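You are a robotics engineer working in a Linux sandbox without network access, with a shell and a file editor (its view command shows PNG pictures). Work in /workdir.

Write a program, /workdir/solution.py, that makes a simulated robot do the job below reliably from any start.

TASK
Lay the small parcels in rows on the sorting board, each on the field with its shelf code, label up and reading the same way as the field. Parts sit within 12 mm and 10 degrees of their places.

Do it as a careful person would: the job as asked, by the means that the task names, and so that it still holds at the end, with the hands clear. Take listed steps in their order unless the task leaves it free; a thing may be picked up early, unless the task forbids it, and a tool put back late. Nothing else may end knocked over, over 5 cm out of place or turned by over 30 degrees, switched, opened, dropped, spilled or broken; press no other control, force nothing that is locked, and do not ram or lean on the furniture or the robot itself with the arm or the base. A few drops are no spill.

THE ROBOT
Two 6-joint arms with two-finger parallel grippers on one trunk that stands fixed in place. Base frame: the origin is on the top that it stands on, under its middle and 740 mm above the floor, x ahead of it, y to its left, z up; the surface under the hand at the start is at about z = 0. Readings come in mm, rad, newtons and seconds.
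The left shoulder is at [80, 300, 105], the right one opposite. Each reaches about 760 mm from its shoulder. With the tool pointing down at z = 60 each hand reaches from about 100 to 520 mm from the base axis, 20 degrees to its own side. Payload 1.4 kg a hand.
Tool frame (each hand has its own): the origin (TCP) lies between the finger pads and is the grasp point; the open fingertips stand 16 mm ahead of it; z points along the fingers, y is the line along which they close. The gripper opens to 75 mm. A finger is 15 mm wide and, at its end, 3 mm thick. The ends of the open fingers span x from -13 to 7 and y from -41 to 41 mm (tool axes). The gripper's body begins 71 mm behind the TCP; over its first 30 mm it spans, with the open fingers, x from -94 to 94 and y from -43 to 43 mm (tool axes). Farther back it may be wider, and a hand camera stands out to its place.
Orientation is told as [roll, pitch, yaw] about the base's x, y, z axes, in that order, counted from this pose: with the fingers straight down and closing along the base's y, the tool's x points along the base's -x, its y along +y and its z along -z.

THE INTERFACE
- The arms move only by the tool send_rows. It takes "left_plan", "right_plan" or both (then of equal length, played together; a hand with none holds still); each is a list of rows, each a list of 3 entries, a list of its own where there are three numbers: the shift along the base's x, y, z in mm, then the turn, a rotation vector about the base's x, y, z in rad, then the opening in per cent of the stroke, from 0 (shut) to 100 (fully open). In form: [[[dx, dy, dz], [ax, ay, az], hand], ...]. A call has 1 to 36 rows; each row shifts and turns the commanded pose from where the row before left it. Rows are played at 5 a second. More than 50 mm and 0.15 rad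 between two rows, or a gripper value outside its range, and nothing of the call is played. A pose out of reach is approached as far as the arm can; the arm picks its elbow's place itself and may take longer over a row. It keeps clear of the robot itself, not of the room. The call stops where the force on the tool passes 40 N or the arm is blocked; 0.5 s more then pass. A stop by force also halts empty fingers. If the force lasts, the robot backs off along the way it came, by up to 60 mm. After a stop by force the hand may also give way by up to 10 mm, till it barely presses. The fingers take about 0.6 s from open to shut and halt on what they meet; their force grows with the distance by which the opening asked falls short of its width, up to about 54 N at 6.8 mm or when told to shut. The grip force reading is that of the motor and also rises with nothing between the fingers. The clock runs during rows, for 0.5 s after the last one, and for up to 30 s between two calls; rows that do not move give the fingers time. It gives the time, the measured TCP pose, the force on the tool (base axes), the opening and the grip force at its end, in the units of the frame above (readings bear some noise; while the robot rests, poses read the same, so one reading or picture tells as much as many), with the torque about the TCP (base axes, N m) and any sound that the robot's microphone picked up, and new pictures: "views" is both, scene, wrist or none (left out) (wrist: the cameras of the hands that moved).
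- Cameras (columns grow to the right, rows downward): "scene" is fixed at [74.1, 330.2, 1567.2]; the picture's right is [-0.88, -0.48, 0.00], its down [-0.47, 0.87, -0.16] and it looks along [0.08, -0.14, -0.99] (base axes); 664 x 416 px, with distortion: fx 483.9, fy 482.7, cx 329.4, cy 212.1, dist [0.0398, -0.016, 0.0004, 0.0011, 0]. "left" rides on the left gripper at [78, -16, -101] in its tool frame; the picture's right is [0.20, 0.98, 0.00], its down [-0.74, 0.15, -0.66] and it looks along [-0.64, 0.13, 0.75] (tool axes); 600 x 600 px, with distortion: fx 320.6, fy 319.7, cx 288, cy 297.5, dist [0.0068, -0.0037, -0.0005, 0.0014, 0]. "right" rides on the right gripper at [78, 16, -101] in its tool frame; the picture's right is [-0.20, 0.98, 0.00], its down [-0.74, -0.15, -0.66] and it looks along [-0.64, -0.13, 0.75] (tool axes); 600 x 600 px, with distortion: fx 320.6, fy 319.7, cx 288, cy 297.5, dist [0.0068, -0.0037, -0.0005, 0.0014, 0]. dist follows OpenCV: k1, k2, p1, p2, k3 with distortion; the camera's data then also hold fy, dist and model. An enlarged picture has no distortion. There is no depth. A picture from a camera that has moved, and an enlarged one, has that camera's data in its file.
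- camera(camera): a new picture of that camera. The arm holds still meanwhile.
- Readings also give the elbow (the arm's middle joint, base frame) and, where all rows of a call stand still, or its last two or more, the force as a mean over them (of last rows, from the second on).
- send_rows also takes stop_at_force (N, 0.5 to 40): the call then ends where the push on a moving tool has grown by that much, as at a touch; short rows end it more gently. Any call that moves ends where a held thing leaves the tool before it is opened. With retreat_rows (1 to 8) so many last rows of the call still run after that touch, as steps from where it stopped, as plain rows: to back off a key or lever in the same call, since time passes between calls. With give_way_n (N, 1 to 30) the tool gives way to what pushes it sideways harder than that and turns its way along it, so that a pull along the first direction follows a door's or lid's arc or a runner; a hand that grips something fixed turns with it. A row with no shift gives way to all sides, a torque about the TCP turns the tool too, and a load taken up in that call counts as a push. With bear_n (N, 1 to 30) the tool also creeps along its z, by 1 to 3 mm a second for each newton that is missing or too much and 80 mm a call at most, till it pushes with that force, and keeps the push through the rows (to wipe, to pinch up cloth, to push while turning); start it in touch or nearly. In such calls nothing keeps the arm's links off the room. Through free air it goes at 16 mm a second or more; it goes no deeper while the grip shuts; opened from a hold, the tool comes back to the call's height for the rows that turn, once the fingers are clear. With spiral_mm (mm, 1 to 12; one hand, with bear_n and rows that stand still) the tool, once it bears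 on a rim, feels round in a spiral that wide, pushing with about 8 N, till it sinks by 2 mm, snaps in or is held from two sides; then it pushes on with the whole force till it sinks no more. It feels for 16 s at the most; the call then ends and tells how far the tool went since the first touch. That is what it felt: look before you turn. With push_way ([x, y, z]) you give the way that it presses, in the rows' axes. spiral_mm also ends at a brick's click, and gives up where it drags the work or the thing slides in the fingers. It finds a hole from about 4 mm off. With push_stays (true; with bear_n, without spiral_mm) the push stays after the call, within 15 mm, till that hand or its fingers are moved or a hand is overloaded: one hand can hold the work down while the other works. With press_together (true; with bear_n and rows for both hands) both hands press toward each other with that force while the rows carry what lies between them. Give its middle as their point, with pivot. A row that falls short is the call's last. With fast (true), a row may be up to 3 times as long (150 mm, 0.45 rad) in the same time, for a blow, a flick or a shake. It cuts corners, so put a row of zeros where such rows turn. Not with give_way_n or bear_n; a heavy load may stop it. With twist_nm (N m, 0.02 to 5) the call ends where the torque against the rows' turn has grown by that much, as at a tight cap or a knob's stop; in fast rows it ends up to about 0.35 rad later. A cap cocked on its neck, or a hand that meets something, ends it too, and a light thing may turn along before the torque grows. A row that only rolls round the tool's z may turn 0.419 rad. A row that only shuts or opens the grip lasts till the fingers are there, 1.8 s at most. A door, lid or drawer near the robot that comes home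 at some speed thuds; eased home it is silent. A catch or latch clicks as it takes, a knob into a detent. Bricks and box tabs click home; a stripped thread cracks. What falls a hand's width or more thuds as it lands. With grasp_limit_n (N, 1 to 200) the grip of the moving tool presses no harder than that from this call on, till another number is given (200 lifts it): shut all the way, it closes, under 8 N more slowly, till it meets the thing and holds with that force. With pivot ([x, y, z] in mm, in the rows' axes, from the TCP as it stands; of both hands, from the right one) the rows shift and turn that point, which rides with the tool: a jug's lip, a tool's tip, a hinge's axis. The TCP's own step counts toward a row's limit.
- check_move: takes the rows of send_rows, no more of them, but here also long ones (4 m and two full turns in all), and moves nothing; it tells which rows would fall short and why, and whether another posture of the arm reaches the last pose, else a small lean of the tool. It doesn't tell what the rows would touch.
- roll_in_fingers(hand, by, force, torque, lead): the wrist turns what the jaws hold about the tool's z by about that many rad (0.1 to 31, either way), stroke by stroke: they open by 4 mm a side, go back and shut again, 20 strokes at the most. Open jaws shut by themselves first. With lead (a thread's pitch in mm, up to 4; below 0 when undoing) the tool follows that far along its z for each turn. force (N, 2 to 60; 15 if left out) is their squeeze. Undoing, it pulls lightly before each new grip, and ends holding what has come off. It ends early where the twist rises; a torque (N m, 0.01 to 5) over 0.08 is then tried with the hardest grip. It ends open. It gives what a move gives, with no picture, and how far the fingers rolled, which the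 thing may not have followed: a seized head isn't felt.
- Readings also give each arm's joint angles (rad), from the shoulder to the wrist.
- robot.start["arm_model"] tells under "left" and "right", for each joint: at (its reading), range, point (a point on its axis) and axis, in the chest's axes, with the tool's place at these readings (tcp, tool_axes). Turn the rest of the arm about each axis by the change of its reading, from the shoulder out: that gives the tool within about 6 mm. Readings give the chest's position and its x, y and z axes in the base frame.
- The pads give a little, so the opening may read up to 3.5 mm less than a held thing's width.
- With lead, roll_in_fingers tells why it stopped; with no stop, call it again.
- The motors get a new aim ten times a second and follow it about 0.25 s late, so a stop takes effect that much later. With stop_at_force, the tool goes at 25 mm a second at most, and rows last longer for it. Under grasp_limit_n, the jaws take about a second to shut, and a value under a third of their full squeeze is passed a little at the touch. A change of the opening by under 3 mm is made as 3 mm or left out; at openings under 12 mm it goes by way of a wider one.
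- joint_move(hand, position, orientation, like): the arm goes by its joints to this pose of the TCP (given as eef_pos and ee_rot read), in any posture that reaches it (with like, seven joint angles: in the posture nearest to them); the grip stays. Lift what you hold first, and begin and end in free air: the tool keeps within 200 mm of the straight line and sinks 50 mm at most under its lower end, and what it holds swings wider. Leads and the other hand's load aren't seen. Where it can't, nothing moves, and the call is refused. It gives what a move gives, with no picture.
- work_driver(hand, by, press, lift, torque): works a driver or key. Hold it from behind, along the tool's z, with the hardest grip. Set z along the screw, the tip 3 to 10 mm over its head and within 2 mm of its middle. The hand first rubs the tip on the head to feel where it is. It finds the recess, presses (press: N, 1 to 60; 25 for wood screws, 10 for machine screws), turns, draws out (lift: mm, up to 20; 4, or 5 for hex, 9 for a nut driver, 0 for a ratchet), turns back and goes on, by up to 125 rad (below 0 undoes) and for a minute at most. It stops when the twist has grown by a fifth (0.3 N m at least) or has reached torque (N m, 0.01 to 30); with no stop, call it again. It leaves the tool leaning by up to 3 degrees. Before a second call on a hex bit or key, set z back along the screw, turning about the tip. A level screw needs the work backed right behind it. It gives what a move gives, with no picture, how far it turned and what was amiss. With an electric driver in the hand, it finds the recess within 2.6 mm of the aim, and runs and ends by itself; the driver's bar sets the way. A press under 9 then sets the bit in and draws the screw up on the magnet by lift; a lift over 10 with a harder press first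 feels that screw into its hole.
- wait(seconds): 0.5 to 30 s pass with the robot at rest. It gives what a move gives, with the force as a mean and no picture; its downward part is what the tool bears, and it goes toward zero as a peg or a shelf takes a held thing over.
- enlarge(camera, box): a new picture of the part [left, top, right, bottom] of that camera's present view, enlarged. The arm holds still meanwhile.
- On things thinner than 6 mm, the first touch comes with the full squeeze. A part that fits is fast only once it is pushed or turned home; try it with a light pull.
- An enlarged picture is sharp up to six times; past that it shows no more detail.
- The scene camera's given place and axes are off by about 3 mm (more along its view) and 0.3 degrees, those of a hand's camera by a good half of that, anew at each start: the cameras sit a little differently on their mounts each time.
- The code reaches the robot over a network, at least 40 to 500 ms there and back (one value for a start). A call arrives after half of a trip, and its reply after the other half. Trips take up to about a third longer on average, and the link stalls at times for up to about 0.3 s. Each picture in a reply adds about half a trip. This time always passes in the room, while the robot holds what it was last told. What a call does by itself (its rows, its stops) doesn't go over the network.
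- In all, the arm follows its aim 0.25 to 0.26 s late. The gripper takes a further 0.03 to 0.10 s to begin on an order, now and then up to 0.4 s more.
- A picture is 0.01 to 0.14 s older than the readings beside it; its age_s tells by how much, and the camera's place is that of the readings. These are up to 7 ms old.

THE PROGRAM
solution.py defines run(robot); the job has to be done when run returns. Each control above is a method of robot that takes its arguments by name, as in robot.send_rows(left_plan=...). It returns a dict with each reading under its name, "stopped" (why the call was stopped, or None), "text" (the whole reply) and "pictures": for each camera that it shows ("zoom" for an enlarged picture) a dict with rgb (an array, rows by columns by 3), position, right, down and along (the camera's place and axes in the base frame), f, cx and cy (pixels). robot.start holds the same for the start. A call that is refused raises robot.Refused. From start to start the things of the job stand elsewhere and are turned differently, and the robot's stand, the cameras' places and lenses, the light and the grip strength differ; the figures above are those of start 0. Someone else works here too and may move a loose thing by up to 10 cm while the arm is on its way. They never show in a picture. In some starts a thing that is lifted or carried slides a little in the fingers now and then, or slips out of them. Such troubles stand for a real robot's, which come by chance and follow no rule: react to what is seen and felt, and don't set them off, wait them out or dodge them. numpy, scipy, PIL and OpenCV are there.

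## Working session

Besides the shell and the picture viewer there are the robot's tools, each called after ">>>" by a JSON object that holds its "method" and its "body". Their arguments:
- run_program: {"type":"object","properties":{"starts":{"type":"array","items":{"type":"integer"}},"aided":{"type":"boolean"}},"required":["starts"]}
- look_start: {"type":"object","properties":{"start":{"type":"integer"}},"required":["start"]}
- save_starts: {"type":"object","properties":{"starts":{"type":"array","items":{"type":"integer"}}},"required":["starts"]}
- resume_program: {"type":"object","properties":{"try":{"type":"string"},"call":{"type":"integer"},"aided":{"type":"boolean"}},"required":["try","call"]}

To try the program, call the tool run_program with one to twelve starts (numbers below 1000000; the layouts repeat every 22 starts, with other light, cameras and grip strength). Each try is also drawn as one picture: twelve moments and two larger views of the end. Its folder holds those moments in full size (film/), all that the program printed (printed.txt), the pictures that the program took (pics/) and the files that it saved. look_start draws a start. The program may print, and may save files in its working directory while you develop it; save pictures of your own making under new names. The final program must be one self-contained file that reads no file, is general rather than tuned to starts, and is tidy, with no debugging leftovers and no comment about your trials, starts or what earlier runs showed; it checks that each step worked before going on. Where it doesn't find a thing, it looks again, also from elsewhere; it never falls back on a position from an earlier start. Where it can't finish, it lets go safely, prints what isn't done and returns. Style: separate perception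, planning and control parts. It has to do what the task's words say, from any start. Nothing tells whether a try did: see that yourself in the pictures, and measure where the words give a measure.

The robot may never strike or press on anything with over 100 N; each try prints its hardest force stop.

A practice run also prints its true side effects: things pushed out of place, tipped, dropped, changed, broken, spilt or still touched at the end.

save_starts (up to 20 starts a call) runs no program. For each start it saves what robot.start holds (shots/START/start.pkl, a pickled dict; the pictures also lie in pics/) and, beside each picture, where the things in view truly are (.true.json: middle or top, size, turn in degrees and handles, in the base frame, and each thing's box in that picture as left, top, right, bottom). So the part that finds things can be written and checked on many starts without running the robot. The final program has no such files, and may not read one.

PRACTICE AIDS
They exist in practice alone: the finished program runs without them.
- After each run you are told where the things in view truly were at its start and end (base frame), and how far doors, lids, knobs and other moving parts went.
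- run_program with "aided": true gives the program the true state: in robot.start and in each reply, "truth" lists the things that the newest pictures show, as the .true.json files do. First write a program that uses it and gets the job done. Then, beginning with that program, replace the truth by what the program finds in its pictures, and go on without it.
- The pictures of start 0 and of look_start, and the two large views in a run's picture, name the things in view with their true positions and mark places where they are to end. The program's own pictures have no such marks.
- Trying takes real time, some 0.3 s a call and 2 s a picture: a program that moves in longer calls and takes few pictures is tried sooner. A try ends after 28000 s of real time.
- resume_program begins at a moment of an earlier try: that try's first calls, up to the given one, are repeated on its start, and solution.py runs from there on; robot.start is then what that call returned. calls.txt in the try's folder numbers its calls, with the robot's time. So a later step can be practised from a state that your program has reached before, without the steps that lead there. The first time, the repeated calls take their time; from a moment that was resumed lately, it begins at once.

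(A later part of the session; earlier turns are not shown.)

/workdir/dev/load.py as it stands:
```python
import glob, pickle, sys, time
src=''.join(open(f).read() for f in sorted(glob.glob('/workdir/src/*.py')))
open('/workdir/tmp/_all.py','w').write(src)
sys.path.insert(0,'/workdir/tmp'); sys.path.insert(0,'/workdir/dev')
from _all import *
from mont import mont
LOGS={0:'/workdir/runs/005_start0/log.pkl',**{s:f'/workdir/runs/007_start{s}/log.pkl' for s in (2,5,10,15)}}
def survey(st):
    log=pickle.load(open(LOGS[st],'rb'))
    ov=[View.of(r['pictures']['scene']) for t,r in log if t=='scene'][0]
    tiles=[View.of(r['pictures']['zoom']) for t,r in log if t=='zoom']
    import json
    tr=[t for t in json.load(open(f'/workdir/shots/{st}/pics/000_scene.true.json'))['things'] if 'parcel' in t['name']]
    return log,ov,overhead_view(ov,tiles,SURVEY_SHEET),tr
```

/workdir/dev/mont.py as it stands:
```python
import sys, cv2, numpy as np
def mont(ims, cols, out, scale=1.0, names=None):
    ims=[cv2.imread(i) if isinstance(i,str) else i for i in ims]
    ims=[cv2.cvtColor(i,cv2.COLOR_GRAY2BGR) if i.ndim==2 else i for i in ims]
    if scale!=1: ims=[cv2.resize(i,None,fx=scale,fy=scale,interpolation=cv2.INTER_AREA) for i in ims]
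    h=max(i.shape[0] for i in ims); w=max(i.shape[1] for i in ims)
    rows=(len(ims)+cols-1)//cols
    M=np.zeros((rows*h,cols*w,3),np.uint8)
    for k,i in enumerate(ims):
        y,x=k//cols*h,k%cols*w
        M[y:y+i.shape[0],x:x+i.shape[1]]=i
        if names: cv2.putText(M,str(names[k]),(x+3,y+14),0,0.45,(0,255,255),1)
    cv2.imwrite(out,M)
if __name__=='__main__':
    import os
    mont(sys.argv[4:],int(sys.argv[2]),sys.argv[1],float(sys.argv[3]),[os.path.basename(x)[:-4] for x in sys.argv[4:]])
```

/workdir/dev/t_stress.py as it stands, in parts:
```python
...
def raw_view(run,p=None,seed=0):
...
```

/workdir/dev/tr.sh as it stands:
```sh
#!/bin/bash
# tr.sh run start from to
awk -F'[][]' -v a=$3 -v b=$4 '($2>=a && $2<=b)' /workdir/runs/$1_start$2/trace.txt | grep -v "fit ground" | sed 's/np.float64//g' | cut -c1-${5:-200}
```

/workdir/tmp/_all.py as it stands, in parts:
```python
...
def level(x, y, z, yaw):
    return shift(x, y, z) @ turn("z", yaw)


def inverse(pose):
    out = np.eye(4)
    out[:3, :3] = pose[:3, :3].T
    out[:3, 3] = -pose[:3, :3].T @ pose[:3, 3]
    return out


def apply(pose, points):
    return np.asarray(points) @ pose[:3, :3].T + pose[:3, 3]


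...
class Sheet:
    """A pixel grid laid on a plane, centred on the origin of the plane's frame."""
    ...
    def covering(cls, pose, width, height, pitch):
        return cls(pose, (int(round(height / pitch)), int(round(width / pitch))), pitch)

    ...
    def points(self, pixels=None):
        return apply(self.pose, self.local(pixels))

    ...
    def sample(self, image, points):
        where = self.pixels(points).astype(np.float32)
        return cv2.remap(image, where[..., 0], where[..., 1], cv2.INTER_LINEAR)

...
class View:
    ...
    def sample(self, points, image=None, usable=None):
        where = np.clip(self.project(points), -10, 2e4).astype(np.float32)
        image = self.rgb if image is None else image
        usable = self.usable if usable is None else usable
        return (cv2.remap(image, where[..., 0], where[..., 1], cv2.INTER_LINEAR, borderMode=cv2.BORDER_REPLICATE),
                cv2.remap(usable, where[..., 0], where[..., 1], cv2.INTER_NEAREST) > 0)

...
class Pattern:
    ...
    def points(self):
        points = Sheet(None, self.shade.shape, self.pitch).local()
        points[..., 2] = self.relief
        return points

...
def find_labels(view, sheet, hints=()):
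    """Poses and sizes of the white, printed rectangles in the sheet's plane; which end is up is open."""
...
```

```bash
cd /workdir; grep -E "MOVE|SETBACK|INSPECT|SWEEP|END" runs/014_start105/trace.txt | cut -c1-200 | tail -34 | head -14; for s in 39 127 149; do grep -E "MOVE 8-3|SETBACK" runs/014_start$s/trace.txt | cut -c1-200; done; grep -E "8-5" runs/014_start149/trace.txt | tail -12 | cut -c1-200
```

```text
[100] MOVE 8-2 place right place from (183.4,-634.7,42.0 y-47.4 t0.0) to (238.0,-281.2,47.0 y89.8 t0.0) grasp (0.0,0.0,-13.0 y-90.0 t10.0) cost 4.7 real 413
[114] MOVE 11-1 place left rest from (210.4,170.8,42.0 y-77.9 t0.0) to (240.0,105.0,42.0 y180.0 t0.0) grasp (0.0,0.0,-13.0 y0.0 t0.0) cost 9.8 real 509
[130] MOVE 11-1 place right place from (240.0,103.9,31.8 y179.7 t0.0) to (377.3,-351.9,36.8 y89.8 t0.0) grasp (0.0,0.0,-6.8 y-90.0 t10.0) cost 4.7 real 595
[147] MOVE 8-1 place left rest from (374.1,85.5,42.0 y101.4 t0.0) to (275.0,140.0,42.0 y45.0 t0.0) grasp (0.0,0.0,-13.0 y0.0 t0.0) cost 11.0 real 680
[165] MOVE 8-1 place right place from (204.8,105.1,48.8 y89.9 t0.0) to (237.8,-351.8,53.8 y89.8 t0.0) grasp (0.0,0.0,-13.0 y0.0 t0.0) cost 5.7 real 751
[181] MOVE 11-4 place right rest from (148.5,-432.8,42.0 y-152.7 t0.0) to (240.0,105.0,42.0 y-135.0 t0.0) grasp (0.0,0.0,-13.0 y90.0 t10.0) cost 13.3 real 813
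[195] MOVE 11-4 place right place from (273.7,103.5,46.7 y-136.5 t0.0) to (378.0,-140.0,51.7 y89.8 t0.0) grasp (0.0,0.0,-13.0 y-90.0 t10.0) cost 6.2 real 849
[211] MOVE 8-3 place left rest from (152.8,321.1,42.0 y-172.5 t0.0) to (275.0,105.0,42.0 y135.0 t0.0) grasp (-9.2,-15.0,5.5 y179.8 t28.0) cost 32.4 real 918
[220] SETBACK the fingers can't get down beside a parcel
[222] SETBACK the left arm didn't get through (out of reach)
[224] SETBACK the left arm didn't get through (out of reach)
[226] SETBACK the left arm didn't get through (out of reach)
[228] SETBACK the left arm didn't get through (out of reach)
[230] SETBACK the left arm didn't get through (out of reach)
[143] MOVE 8-3 place right rest from (162.5,327.2,42.0 y-172.3 t0.0) to (275.0,0.0,47.0 y90.0 t0.0) grasp (-0.0,32.0,-13.0 y-67.1 t40.0) cost 32.1 real 674
[158] MOVE 8-3 place right place from (279.2,-1.3,57.8 y91.5 t0.0) to (244.5,-202.6,57.8 y89.9 t0.0) grasp (0.0,0.0,-13.0 y0.0 t0.0) cost 4.2 real 763
[219] MOVE 8-3 place left rest from (157.5,320.7,42.0 y-172.4 t0.0) to (275.0,-35.0,47.0 y135.0 t0.0) grasp (-4.4,-14.1,-7.3 y-168.7 t28.0) cost 30.4 real 965
[239] MOVE 8-3 place right place from (281.3,-3.1,58.8 y90.0 t0.0) to (240.3,-210.7,58.8 y89.9 t0.0) grasp (0.0,0.0,-13.0 y0.0 t0.0) cost 4.3 real 1063
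[293] SETBACK the right arm didn't get through (stopped in row 5 (right hand): the held thing left the tool; the commanded pose is now the measured one)
[217] MOVE 8-3 place left rest from (149.6,317.1,42.0 y-172.3 t0.0) to (275.0,-35.0,47.0 y135.0 t0.0) grasp (-13.9,-15.0,3.8 y179.8 t28.0) cost 34.3 real 969
[227] SETBACK the fingers didn't close on the parcel
[320] MOVE 8-3 place right place from (138.9,300.2,54.7 y-167.9 t0.0) to (236.0,-214.6,59.7 y90.0 t0.0) grasp (-9.2,35.0,-1.5 y-67.1 t40.0) cost 38.9 real 1310
[333] SETBACK the right arm didn't get through (stopped in row 14 (right hand): the held thing left the tool; the commanded pose is now the measured one)
[369] MOVE 8-3 place right place from (313.4,113.9,52.8 y96.3 t0.0) to (236.0,-214.6,57.8 y90.0 t0.0) grasp (0.0,0.0,-13.0 y-90.0 t20.0) cost 6.3 real 1494
[15]     8-5 (394.6,225.6,42.0 y8.8 t0.0) [47.  83.6 42. ] guess   true 8-5 [397.0, 222.0, 23.0] y9.0 t0
[221]   examine 8-3 -> ('(153.0,309.9,52.7 y-172.3 t0.0)', [44.4, 86.4, 52.7], [(33, '8-3'), (26, '8-5')]) true 8-3 [152.0, 321.0, 27.0] y-172.0 t0
[244]     8-5 (394.6,225.7,42.0 y8.8 t0.0) [47.  83.6 42. ] guess   true 8-5 [397.0, 222.0, 23.0] y9.0 t0
[303] MOVE 8-5 place left place from (394.6,225.7,42.0 y8.8 t0.0) to (236.0,-72.8,47.0 y90.0 t0.0) grasp (0.0,0.0,-13.0 y0.0 t0.0) cost 4.8 real 1251
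[308]   examine 8-5 -> ('(395.2,224.0,47.5 y8.4 t0.0)', [46.8, 83.2, 47.5], [(39, '8-5'), (34, '8-6')]) true 8-5 [397.0, 222.0, 23.0] y9.0 t0
[310]    sight (394.9,224.6,47.5 y8.5 t0.0) true 8-5 [397.0, 222.0, 23.0] y9.0 t0
[312]    sight (394.2,223.9,47.4 y8.4 t0.0) true 8-5 [397.0, 222.0, 23.0] y9.0 t0
[320]   examine 8-5 -> ('(234.7,-71.7,52.1 y90.4 t0.0)', [48.0, 83.2, 47.1], [(39, '8-5'), (34, '8-6')]) true 8-5 [247.0, -62.0, 28.0] y90.0 t0
[349]     8-5 (235.3,-71.5,52.1 y90.5 t0.0) [48.  83.2 47.1]    true 8-5 [247.0, -62.0, 28.0] y90.0 t0
[400]     8-5 (235.3,-71.5,52.1 y90.5 t0.0) [48.  83.2 47.1]    true 8-5 [247.0, -62.0, 28.0] y90.0 t0
```

```bash
cd /workdir && dev/tr.sh 014 105 211 224 260; cat dev/t_replay.py; cat dev/t_stress.py
```

```text
[211]    located r (379.0,-141.4,116.0 y0.9 t9.7) miss [ 0.3 -0.4  0.2] [ 0.  -0.1 -0.1]
[211]      fit label ag 0.97 area 1.00 [-2.3 -0.4  0.1] [0.2 0.8 0.2]
[211]   examine 11-4 -> ('(375.3,-141.6,52.8 y89.9 t0.0)', [49.9, 84.3, 47.8], [(35, '11-4'), (30, '11-1')]) true 11-4 [373.0, -136.0, 29.0] y90.0 t0
[211] MOVE 8-3 place left rest from (152.8,321.1,42.0 y-172.5 t0.0) to (275.0,105.0,42.0 y135.0 t0.0) grasp (-9.2,-15.0,5.5 y179.8 t28.0) cost 32.4 real 918
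[212]    rows r 2 t=463.2 F [-0.8, 0.2, -0.9] w 59.4 0.1  
[212]    -> (379.0,-141.5,120.0 y0.9 t9.7) err [-0.   0.   0.2] [-0. -0. -0.]
[213]    rows r 29 t=469.7 F [0.8, 0.6, -2.3] w 74.5 0.0  
[214]    rows l 11 t=472.7 F [-1.7, 0.5, 2.9] w 74.5 0.1  
[214]    -> (159.9,337.2,132.4 y-150.6 t20.7) err [-0.9  2.5 -2.1] [ 0.5 -0.  -0.1]
[215]    located l (160.6,337.0,128.8 y-149.1 t23.2) miss [ 1.6 -2.6 -1.6] [-1.4 -2.3  0. ]
[215]      fit label ag 0.96 area 1.00 [ 3.6 -7.1  7.3] [0.2 1.7 0. ]
[215]   examine 8-3 -> ('(156.4,313.7,50.9 y-172.5 t0.0)', [44.4, 86.2, 50.9], [(28, '8-3'), (24, '11-3')]) true 8-3 [152.0, 321.0, 27.0] y-172.0 t0
[216]    rows l 12 t=478.8 F [-1.6, -0.3, 0.4] w 74.5 0.1  
[216]    -> (159.0,327.3,82.3 y7.7 t40.1) err [ 2.2 -2.1 -0.9] [-0.2 -0.7  0.4]
[217]      fit label ag 0.97 area 1.00 [-2.3  0.6  2.5] [ 0.3 -0.2 -0.4]
[217]    sight (154.0,314.3,53.4 y-172.9 t0.0) true 8-3 [152.0, 321.0, 27.0] y-172.0 t0
[218]    rows l 8 t=481.7 F [1.6, 2.0, 5.9] w 74.8 0.7  
[218]    -> (156.8,327.9,44.8 y51.3 t24.1) err [-5.2 -0.4  7.3] [-0.4  2.8 -0.4]
[219]    rows l 3 t=483.0 F [-0.7, 1.8, 5.1] w 74.8 0.9  
[219]    -> (156.8,327.9,44.8 y51.3 t24.1) err [-10.4  -6.7   3.9] [-1.4  2.8 -0.6]
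[220]    rows l 2 t=484.2 F [0.9, 1.1, 4.7] w 74.8 0.4  
[220]    -> (136.0,314.6,52.7 y35.4 t29.3) err [ 8.2  5.4 -3.8] [ 1.  -2.5  0.5]
[220] SETBACK the fingers can't get down beside a parcel
[221]    rows l 8 t=485.2 F [2.1, 2.1, 3.4] w 74.8 0.2  {'left hand out of reach, approached as far as the arm can': "row 1 (row 1: the arm would meet the robot's body; short by 4.0 mm and 0.052 rad)"}
[222]    rows l 7 t=486.1 F [2.5, 2.7, 4.1] w 74.5 0.1  {'left hand out of reach, approached as far as the arm can': "row 1 (row 1: the arm would meet the robot's body; short by 11.0 mm and 0.14 rad)"}
[222]    -> (144.2,319.9,136.2 y-138.4 t26.4) err [  3.4   1.9 -83.9] [-7.2 31.7  0.2]
[222] SETBACK the left arm didn't get through (out of reach)
[223]    rows l 8 t=487.1 F [2.6, 1.1, 3.0] w 74.5 0.0  {'left hand out of reach, approached as far as the arm can': "row 1 (row 1: the arm would meet the robot's body; short by 12.0 mm and 0.105 rad)"}
[224]    rows l 7 t=488.0 F [2.5, 2.5, 4.2] w 74.5 0.0  {'left hand out of reach, approached as far as the arm can': "row 1 (row 1: the arm would meet the robot's body; short by 11.0 mm and 0.105 rad)"}
[224]    -> (147.5,321.9,137.0 y-152.0 t23.1) err [ -0.   -0.1 -84.7] [-6.9 27.3 -0. ]
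[224] SETBACK the left arm didn't get through (out of reach)
"""Rebuilds the ground map of a run and gives its wrist views with the logged tool poses."""
import sys,re; sys.path.insert(0,'/workdir/dev')
from load import *
from rep import load as lo, full, Fake, Done
def first_scene(run):
    log=lo('/workdir/runs/'+run.replace('_','_start')); job=Job(Fake(log)); job.survey(); return log,job
def read_at(log,n,side):
    while side+'_eef_pos' not in log[n][2]: n-=1
    r=log[n][2]; pose=shift(*r[side+'_eef_pos']); pose[:3,:3]=Rotation.from_euler('xyz',r[side+'_ee_rot']).as_matrix(); return pose@DOWN,r[side+'_gripper_width']
def truth_at(log,n):
    SZ=dict(zip([f"{a}-{b}" for a in (8, 11) for b in range(1, 7)], [(52,108,50),(50,104,42),(46,88,54),(54,100,36),(48,110,46),(52,92,40),(48,98,33),(54,106,45),(46,102,38),(50,86,48),(52,96,31),(47,94,43)]))
    out={}
    for _,_,r in log[:n+1]:
        for t in r.get('truth') or []:
            if 'parcel' in t['name']: out[min(SZ,key=lambda k:np.abs(np.array(SZ[k])-t['size']).sum())]=t
    return out
def views(run,log,job):
    """Yields call number, side, view (located if possible), located flag, hidden boxes."""
    for n,(name,kw,r) in enumerate(log):
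        if name=='camera' and kw['camera'] in SIDES:
            side=kw['camera']; arm=job.arms[side]; read,w=read_at(log,n,side); tool=arm.calibration.true(read)
            view=View.from_hand(full(r)['pictures'][side],read,tool,w)
            yield n,arm,read,tool,view
def true_boxes(log,n,off):
    out={}
    for k,t in truth_at(log,n).items():
        c=np.array(t['centre'])+off; out[k]=Box(level(c[0],c[1],c[2]+27,np.radians(t['yaw'])),np.array([60,112,54.]) if t['tilt']<30 else np.array([112,112,54.]))
    return out
"""Survey on recorded first pictures, with extra cast, blur and grain."""
import sys,os; sys.path.insert(0,'/workdir/dev')
from load import *
from rep import full
cv2.setNumThreads(1)
RUNS=[os.path.basename(p)[4:-4] for p in sorted(glob.glob('/workdir/tmp/raw_*.pkl'))]
SZ=dict(zip([f"{a}-{b}" for a in (8, 11) for b in range(1, 7)], [(52,108,50),(50,104,42),(46,88,54),(54,100,36),(48,110,46),(52,92,40),(48,98,33),(54,106,45),(46,102,38),(50,86,48),(52,96,31),(47,94,43)]))
def spoil(rgb,p,rng):
    if p is None: return rgb
    x=rgb.astype(np.float32)*p['gain']
    if p['blur']>0.2: x=blur(x,p['blur'])
    x=x+rng.normal(0,p['noise'],x.shape)
    return np.clip(x,0,255).astype(np.uint8)
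def raw_view(run,p=None,seed=0):
    rng=np.random.default_rng(seed)
    start,park,pics=pickle.load(open(f'/workdir/tmp/raw_{run}.pkl','rb'))
    vs=[]
    for name,kw,r in pics:
        pic=next(iter(full(r)['pictures'].values())); pic['rgb']=spoil(pic['rgb'],p,rng); vs.append(View.of(pic))
    view=overhead_view(vs[0],vs[1:],SURVEY_SHEET)
    hidden=TRUNK+[b for s in SIDES for b in arm_boxes(s,np.array(np.delete(park[2][s+'_joint angles'],2) if False else joints_for(s,read_of(park[2],s))))]
    view.usable=view.without(hidden,0)
    truth={}
    for _,_,r in [start]+pics:
        for t in r.get('truth') or []:
            if 'parcel' in t['name']: truth[min(SZ,key=lambda k:np.abs(np.array(SZ[k])-t['size']).sum())]=t
    return view,truth
def read_of(r,side):
    pose=shift(*r[side+'_eef_pos']); pose[:3,:3]=Rotation.from_euler('xyz',r[side+'_ee_rot']).as_matrix(); return pose@DOWN
def one(a):
    run,seed=a
    rng=np.random.default_rng(seed*1000+RUNS.index(run))
    p=None if seed==0 else dict(gain=np.exp(rng.uniform(-.07,.07,3)+rng.uniform(-.3,.2)),blur=rng.uniform(0,1.0),noise=rng.uniform(0,4))
    view,truth=raw_view(run,p,seed)
    b=find_board(view)
    ps='' if p is None else f"gain {p['gain'].round(2)} blur {p['blur']:.1f} noise {p['noise']:.1f}"
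    if b is None: return f'{run} {seed} NO BOARD {ps} fields {len(find_fields(view))}'
    msg=[]
    if list(b.fields)!=['11-%d'%i for i in range(1,7)]+['8-%d'%i for i in range(1,7)]: msg.append(str(list(b.fields)))
    sc=Scene(b); sc.survey(view)
    left=dict(truth)
    for q in sc.parcels:
        k=min(truth,key=lambda k:np.linalg.norm(np.array(truth[k]['centre'][:2])-q.box.pose[:2,3])); t=truth[k]
        d=np.linalg.norm(np.array(t['centre'][:2])-q.box.pose[:2,3])
        if d>30: msg.append(f"FALSE {'label' if q.label else 'outline'} {q.box.pose[:2,3].round()}"); continue
        left.pop(k,None)
        if q.label is None:
            if k not in('8-4','11-2'): msg.append(f'{k} no label')
        elif q.code!=k: msg.append(f'{k} read {q.code}')
        elif abs(wrap(yaw_of(q.box.pose)-np.radians(t['yaw'])))>0.1: msg.append(f'{k} yaw')
    msg+= [f'{k} missed' for k in left]
    return f"{run} {seed} table {sc.ground.table.size[:2].round()} {'; '.join(msg)}   {ps if msg else ''}"
if __name__=='__main__':
    from multiprocessing import Pool
    with Pool(2) as pool:
        for s in pool.imap(one,[(r,int(s)) for s in sys.argv[1:] for r in RUNS]): print(s,flush=True)
```

```bash
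cd /workdir && cat dev/pics.py | head -20; python3 dev/pics.py 3 0.8 014_105:215,217 014_149:221,223,225,308 ; dev/tr.sh 014 149 217 228 220;  dev/tr.sh 014 127 219 235 220 | grep -v "rows"; ls runs/014_start105/film
```

```text
import sys; sys.path.insert(0,'/workdir/dev')
from rep import *; from mont import mont
# pics.py cols scale run_start:n,n,n ...
ims=[];names=[]
for a in sys.argv[3:]:
    run,ns=a.split(':'); log=load('/workdir/runs/'+run.replace('_','_start'))
    for n in map(int,ns.split(',')):
        while not log[n][2]['pictures']: n+=1
        im=pic(log,n); H=600; im=cv2.resize(im,(int(im.shape[1]*H/im.shape[0]),H)); 
        if im.shape[1]>600: im=cv2.resize(im,(600,int(im.shape[0]*600/im.shape[1]))); im=np.pad(im,((0,600-im.shape[0]),(0,0),(0,0)))
        ims.append(im); names.append(f'{run}:{n}')
mont(ims,int(sys.argv[1]),'/workdir/tmp/a.png',float(sys.argv[2]),names)
[217]    located r (377.1,-144.0,110.4 y-29.7 t1.8) miss [ 0.4  0.  -0.2] [ 0.   0.1 -0. ]
[217]      fit label ag 0.95 area 1.00 [-0.7 -1.6 -0.4] [-0.1 -0.7  0.4]
[217]   examine 11-4 -> ('(375.6,-145.0,51.6 y90.2 t0.0)', [50.0, 84.7, 46.6], [(36, '11-4'), (31, '11-1')]) true 11-4 [375.0, -136.0, 29.0] y90.0 t0
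[217] MOVE 8-3 place left rest from (149.6,317.1,42.0 y-172.3 t0.0) to (275.0,-35.0,47.0 y135.0 t0.0) grasp (-13.9,-15.0,3.8 y179.8 t28.0) cost 34.3 real 969
[218]    rows r 2 t=494.8 F [-1.1, 0.0, -1.5] w 59.4 0.1  
[218]    -> (377.1,-144.0,114.7 y-29.8 t1.8) err [ 0.9 -0.1  0.1] [ 0.1 -0.2 -0. ]
[219]    rows r 28 t=501.2 F [2.3, 0.5, -2.4] w 74.6 0.1  
[220]    rows l 11 t=504.3 F [-0.9, 1.7, 2.4] w 74.6 0.0  
[220]    -> (161.3,333.8,127.8 y-155.7 t21.7) err [5.2 4.  4.4] [0.5 0.5 0. ]
[221]    located l (167.7,336.0,131.8 y-153.3 t22.6) miss [ 1.2 -1.8 -0.4] [-0.5 -1.6 -0. ]
[221]      fit label ag 0.97 area 0.97 [ 3.4 -6.8  8.8] [ 0.5  0.3 -0.1]
[221]   examine 8-3 -> ('(153.0,309.9,52.7 y-172.3 t0.0)', [44.4, 86.4, 52.7], [(33, '8-3'), (26, '8-5')]) true 8-3 [152.0, 321.0, 27.0] y-172.0 t0
[222]    rows l 7 t=509.6 F [-1.0, -0.6, -0.6] w 74.6 0.0  {'left hand out of reach, approached as far as the arm can': "row 6 (row 6: the arm would meet the robot's body; short by 10.0 mm and 0.105 rad)"}
[223]    rows l 1 t=510.6 F [-1.4, -0.9, 0.0] w 74.6 0.0  
[223]    -> (164.7,326.6,96.5 y-29.7 t22.3) err [-3.3 -2.  10.9] [ 1.3 -7.1  0.1]
[224]      fit label ag 0.97 area 1.00 [-1.7  0.   1.8] [-0.2  0.3  0.2]
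[224]    sight (151.3,310.0,54.5 y-172.2 t0.0) true 8-3 [152.0, 321.0, 27.0] y-172.0 t0
[225]    rows l 10 t=514.1 F [0.0, 0.9, 0.3] w 74.6 0.1  
[225]    -> (163.0,326.7,58.3 y-29.5 t22.3) err [ 1.1 -0.   0.2] [ 0.1 -0.1 -0.1]
[226]      fit label ag 0.97 area 1.00 [-0.7  0.   0.1] [ 0.2  0.3 -0.2]
[226]    sight (150.6,310.0,54.7 y-172.3 t0.0) true 8-3 [152.0, 321.0, 27.0] y-172.0 t0
[227]    rows l 1 t=519.1 F [1.2, 1.1, 7.6] w 0.0 17.6  
[227] SETBACK the fingers didn't close on the parcel
[228]    rows l 1 t=520.3 F [0.5, 0.7, 9.5] w 19.8 0.1  
[219]    located r (380.2,-139.5,107.0 y-33.6 t2.0) miss [ 0.3 -0.2 -0.3] [ 0.   0.  -0.1]
[219]      fit label ag 0.95 area 1.00 [ 0.4 -0.1  0. ] [ 0.4  0.3 -0.5]
[219]   examine 11-4 -> ('(380.9,-140.8,52.8 y89.3 t0.0)', [50.1, 84.9, 47.8], [(34, '11-4'), (30, '11-1')]) true 11-4 [376.0, -136.0, 29.0] y89.0 t0
[219] MOVE 8-3 place left rest from (157.5,320.7,42.0 y-172.4 t0.0) to (275.0,-35.0,47.0 y135.0 t0.0) grasp (-4.4,-14.1,-7.3 y-168.7 t28.0) cost 30.4 real 965
[220]    -> (380.2,-139.5,114.8 y-33.7 t2.0) err [0.4 0.2 1.9] [ 0.1 -0.3  0.1]
[222]    -> (160.0,335.2,123.2 y81.0 t17.3) err [ 3.6  3.  -0.3] [ 1.2 -1.3 -0.3]
[223]    located l (165.3,338.4,123.0 y99.3 t16.7) miss [1.7 0.2 0.1] [-0.7 -1.5  0.2]
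[223]      fit label ag 0.97 area 1.00 [-0.1 -5.7  9.7] [-0.1 -0.9 -0. ]
[223]   examine 8-3 -> ('(157.5,314.7,53.6 y-172.4 t0.0)', [44.5, 86.8, 53.6], [(31, '8-3'), (25, '8-4')]) true 8-3 [152.0, 321.0, 27.0] y-172.0 t0
[226]    -> (161.6,283.0,123.0 y121.5 t46.0) err [-1.1  0.2  3.6] [ 0.1 -0.1 -0.4]
[227]    NOT LOCATED
[227]      fit label ag 0.97 area 1.00 [-0.4 -0.4 -2.1] [-0.2  0.5  0.2]
[227]   examine 8-3 -> ('(157.1,314.4,51.4 y-172.2 t0.0)', [44.5, 86.8, 51.4], [(26, '8-3'), (24, '11-3')]) true 8-3 [152.0, 321.0, 27.0] y-172.0 t0
[228]    -> (161.3,282.6,80.8 y125.7 t42.3) err [-0.5  0.7  3.8] [ 0.7 -0.   0.1]
[229]      fit label ag 0.94 area 0.68 [0.8 0.4 0. ] [-0.3  0.2 -0.3]
[229]    sight (157.9,314.7,51.5 y-172.5 t0.0) true 8-3 [152.0, 321.0, 27.0] y-172.0 t0
[230]    -> (161.9,283.0,40.9 y127.7 t40.5) err [-0.5  0.2 -2.4] [-0.3 -0.   0.3]
[231]      fit label ag 0.00 area 0.00 [0. 0. 0.] [0. 0. 0.]
[231]      fit label ag 0.24 area 0.14 [-1.2  1.9 -1. ] [ 1.2  2.4 -0.3]
[231]    sight (157.9,314.7,51.5 y-172.5 t0.0) true 8-3 [152.0, 321.0, 27.0] y-172.0 t0
[232]   held (-32.7,0.0,8.6 y89.6 t39.1) [46.1 86.8 51.5] rest to (275.0,0.0,56.4 y90.0 t0.0)
[233]    -> (244.2,0.1,115.5 y0.4 t39.1) err [-4.5  3.6 -3.3] [-0.3  0.8  0.5]
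[234]    located r (239.1,4.6,113.1 y0.9 t38.1) miss [-0.6  0.9  0.9] [0.2 0.2 0.2]
[234]      fit label ag 0.00 area 0.00 [0. 0. 0.] [0. 0. 0.]
[234]      fit label ag 0.00 area 0.00 [0. 0. 0.] [0. 0. 0.]
[234]      fit label ag 0.06 area 0.20 [ 0.  -0.3  0.2] [-0.2 -1.8  0.2]
[234]      fit label ag 0.04 area 0.27 [-2.2  0.1 -3.4] [-0.1 -4.5 -0.1]
[235]    -> (244.2,0.1,82.0 y0.4 t39.1) err [-0.4 -1.6  3. ] [ 0.1  0.1 -0.3]
00_0s.png
01_34s.png
02_55s.png
03_83s.png
04_112s.png
05_144s.png
06_185s.png
07_237s.png
08_300s.png
09_375s.png
10_441s.png
11_529s.png
```

View /workdir/tmp/a.png

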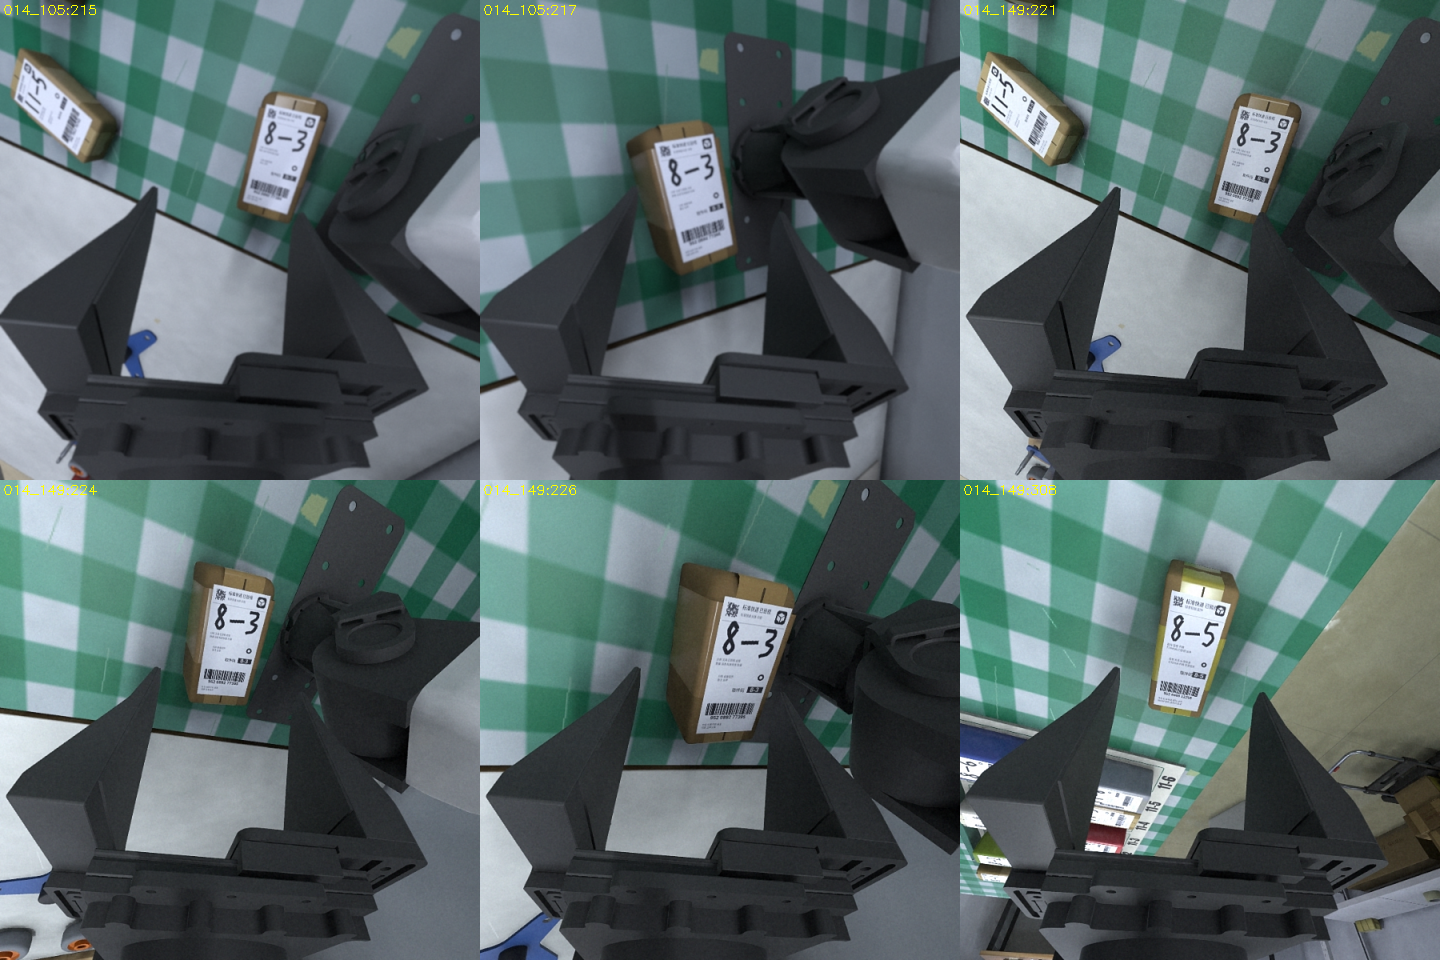

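```bash
cd /workdir && cat > dev/mk_raw.py <<'EOF'
"""Caches the first survey's pictures of runs as tmp/raw_RUN.pkl."""
import sys,os,glob,pickle; sys.path.insert(0,'/workdir/dev')
from rep import load as lo
for d in sorted(sum((glob.glob(f'/workdir/runs/{r}_start*') for r in sys.argv[1:]),[])):
    run=os.path.basename(d).replace('_start','_'); log=lo(d)
    i=next(n for n,e in enumerate(log) if e[0]=='camera'); j=i+1
    while log[j][0]=='enlarge': j+=1
    pickle.dump((log[0],log[i-1],log[i:j]),open(f'/workdir/tmp/raw_{run}.pkl','wb')); print(run,i,j)
EOF
python3 dev/mk_raw.py 012 014 | tr '\n' ';'; cat > tmp/q5.py <<'EOF'
import sys; sys.path.insert(0,'/workdir/dev')
from t_stress import *
import _all as A
view,truth=raw_view('014_149')
sheet=Sheet.covering(level(394.6,225.6,42,np.radians(8.8)),110,190,0.75)
old=A.sharpen_label
def sl(v,p,s):
    r=old(v,p,s); print(apply(inverse(sheet.pose),p[:3,3]).round(1),s.round(1),'->',apply(inverse(sheet.pose),r[0][:3,3]).round(1),r[1].round(1),round(r[2],2)); return r
A.sharpen_label=sl
print([(p[:3,3],s) for p,s in A.find_labels(view,sheet)])
big=Sheet.covering(sheet.pose,110,190,0.25)
cv2.imwrite('/workdir/tmp/a.png',view.sample(big.points())[0][...,::-1])
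EOF
cat dev/load.py; python3 tmp/q5.py
```

```text
012_25 2 16;012_26 2 18;012_30 2 17;012_35 2 15;012_39 2 13;012_41 2 15;012_61 2 18;012_83 2 15;014_105 2 14;014_127 2 15;014_149 2 16;014_23 2 16;014_24 2 15;014_27 2 14;014_28 2 14;014_39 2 13;import glob, pickle, sys, time
src=''.join(open(f).read() for f in sorted(glob.glob('/workdir/src/*.py')))
open('/workdir/tmp/_all.py','w').write(src)
sys.path.insert(0,'/workdir/tmp'); sys.path.insert(0,'/workdir/dev')
from _all import *
from mont import mont
LOGS={0:'/workdir/runs/005_start0/log.pkl',**{s:f'/workdir/runs/007_start{s}/log.pkl' for s in (2,5,10,15)}}
def survey(st):
    log=pickle.load(open(LOGS[st],'rb'))
    ov=[View.of(r['pictures']['scene']) for t,r in log if t=='scene'][0]
    tiles=[View.of(r['pictures']['zoom']) for t,r in log if t=='zoom']
    import json
    tr=[t for t in json.load(open(f'/workdir/shots/{st}/pics/000_scene.true.json'))['things'] if 'parcel' in t['name']]
    return log,ov,overhead_view(ov,tiles,SURVEY_SHEET),tr
[  0.  -15.4   0. ] [37.5 98.2] -> [ -0.  -12.4   0. ] [37.5 91.8] 0.39
[  0.  -13.5   0. ] [36. 93.] -> [ -0.  -12.4   0. ] [37.5 91.8] 0.39
[-0.3 -0.9  0. ] [36.  66.6] -> [-0.1  0.   0. ] [37.5 66.6] 0.62
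[(array([394.52507569, 225.63564319,  42.        ]), array([37.5473814 , 66.64255714]))]
```

View /workdir/tmp/a.png

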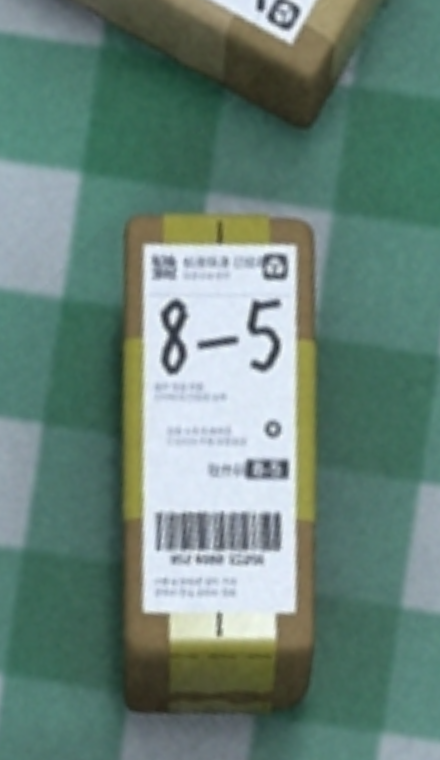

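```bash
cd /workdir; ls; ls src dev tmp | head -150; wc -l src/*.py
```

```text
dev
pics
runs
shots
solution.py
src
start0
tmp
dev:
build.sh
debug.py
ed.py
exp1.py
exp2.py
exp3.py
grab_views.py
kin0.py
load.py
mk_cals.py
mk_ds.py
mk_raw.py
mont.py
pics.py
plot.py
rep.py
t_all_labels.py
t_board.py
t_board2.py
t_box.py
t_cal.py
t_find.py
t_guard.py
t_guard2.py
t_guard3.py
t_guard4.py
t_guard5.py
t_guard6.py
t_lab.py
t_loc.py
t_plan.py
t_plan2.py
t_replay.py
t_rows.py
t_show.py
t_stress.py
t_x.py
tr.sh
v0.py

src:
00_geometry.py
05_robot.py
10_views.py
20_table.py
25_reading.py
30_labels.py
35_outlines.py
40_scene.py
50_planning.py
60_control.py
70_job.py

tmp:
_all.py
a.png
b.png
cals.pkl
close008.pkl
ds
e1.py
e2.py
e3.py
e4.py
e5.py
find.pkl
guard.pkl
guard2.pkl
guard_real.pkl
lab_009_1.pkl
lab_009_10.pkl
lab_009_11.pkl
lab_009_12.pkl
lab_009_15.pkl
lab_009_2.pkl
lab_009_22.pkl
lab_009_5.pkl
oh_011_3.png
oh_011_8.png
ohv_008_0.pkl
ohv_009_1.pkl
ohv_009_10.pkl
ohv_009_11.pkl
ohv_009_12.pkl
ohv_009_15.pkl
ohv_009_2.pkl
ohv_009_22.pkl
ohv_009_5.pkl
ohv_011_13.pkl
ohv_011_14.pkl
ohv_011_16.pkl
ohv_011_17.pkl
ohv_011_18.pkl
ohv_011_19.pkl
ohv_011_3.pkl
ohv_011_4.pkl
ohv_011_6.pkl
ohv_011_7.pkl
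ohv_011_8.pkl
ohv_011_9.pkl
ortho0.png
p1.txt
p2.txt
probe2.py
q1.py
q2.py
q3.py
q4.py
q5.py
raw_008_0.pkl
raw_009_1.pkl
raw_009_10.pkl
raw_009_11.pkl
raw_009_12.pkl
raw_009_15.pkl
raw_009_2.pkl
raw_009_22.pkl
raw_009_5.pkl
raw_011_13.pkl
raw_011_14.pkl
raw_011_16.pkl
raw_011_17.pkl
raw_011_18.pkl
raw_011_19.pkl
raw_011_3.pkl
raw_011_4.pkl
raw_011_6.pkl
raw_011_7.pkl
raw_011_8.pkl
raw_011_9.pkl
raw_012_25.pkl
raw_012_26.pkl
raw_012_30.pkl
raw_012_35.pkl
raw_012_39.pkl
raw_012_41.pkl
raw_012_61.pkl
raw_012_83.pkl
raw_014_105.pkl
raw_014_127.pkl
raw_014_149.pkl
raw_014_23.pkl
raw_014_24.pkl
raw_014_27.pkl
raw_014_28.pkl
raw_014_39.pkl
s0.png
s10.png
s15.png
   122 src/00_geometry.py
   165 src/05_robot.py
   277 src/10_views.py
   177 src/20_table.py
   136 src/25_reading.py
   121 src/30_labels.py
   130 src/35_outlines.py
   300 src/40_scene.py
   297 src/50_planning.py
   124 src/60_control.py
   317 src/70_job.py
  2166 total
```

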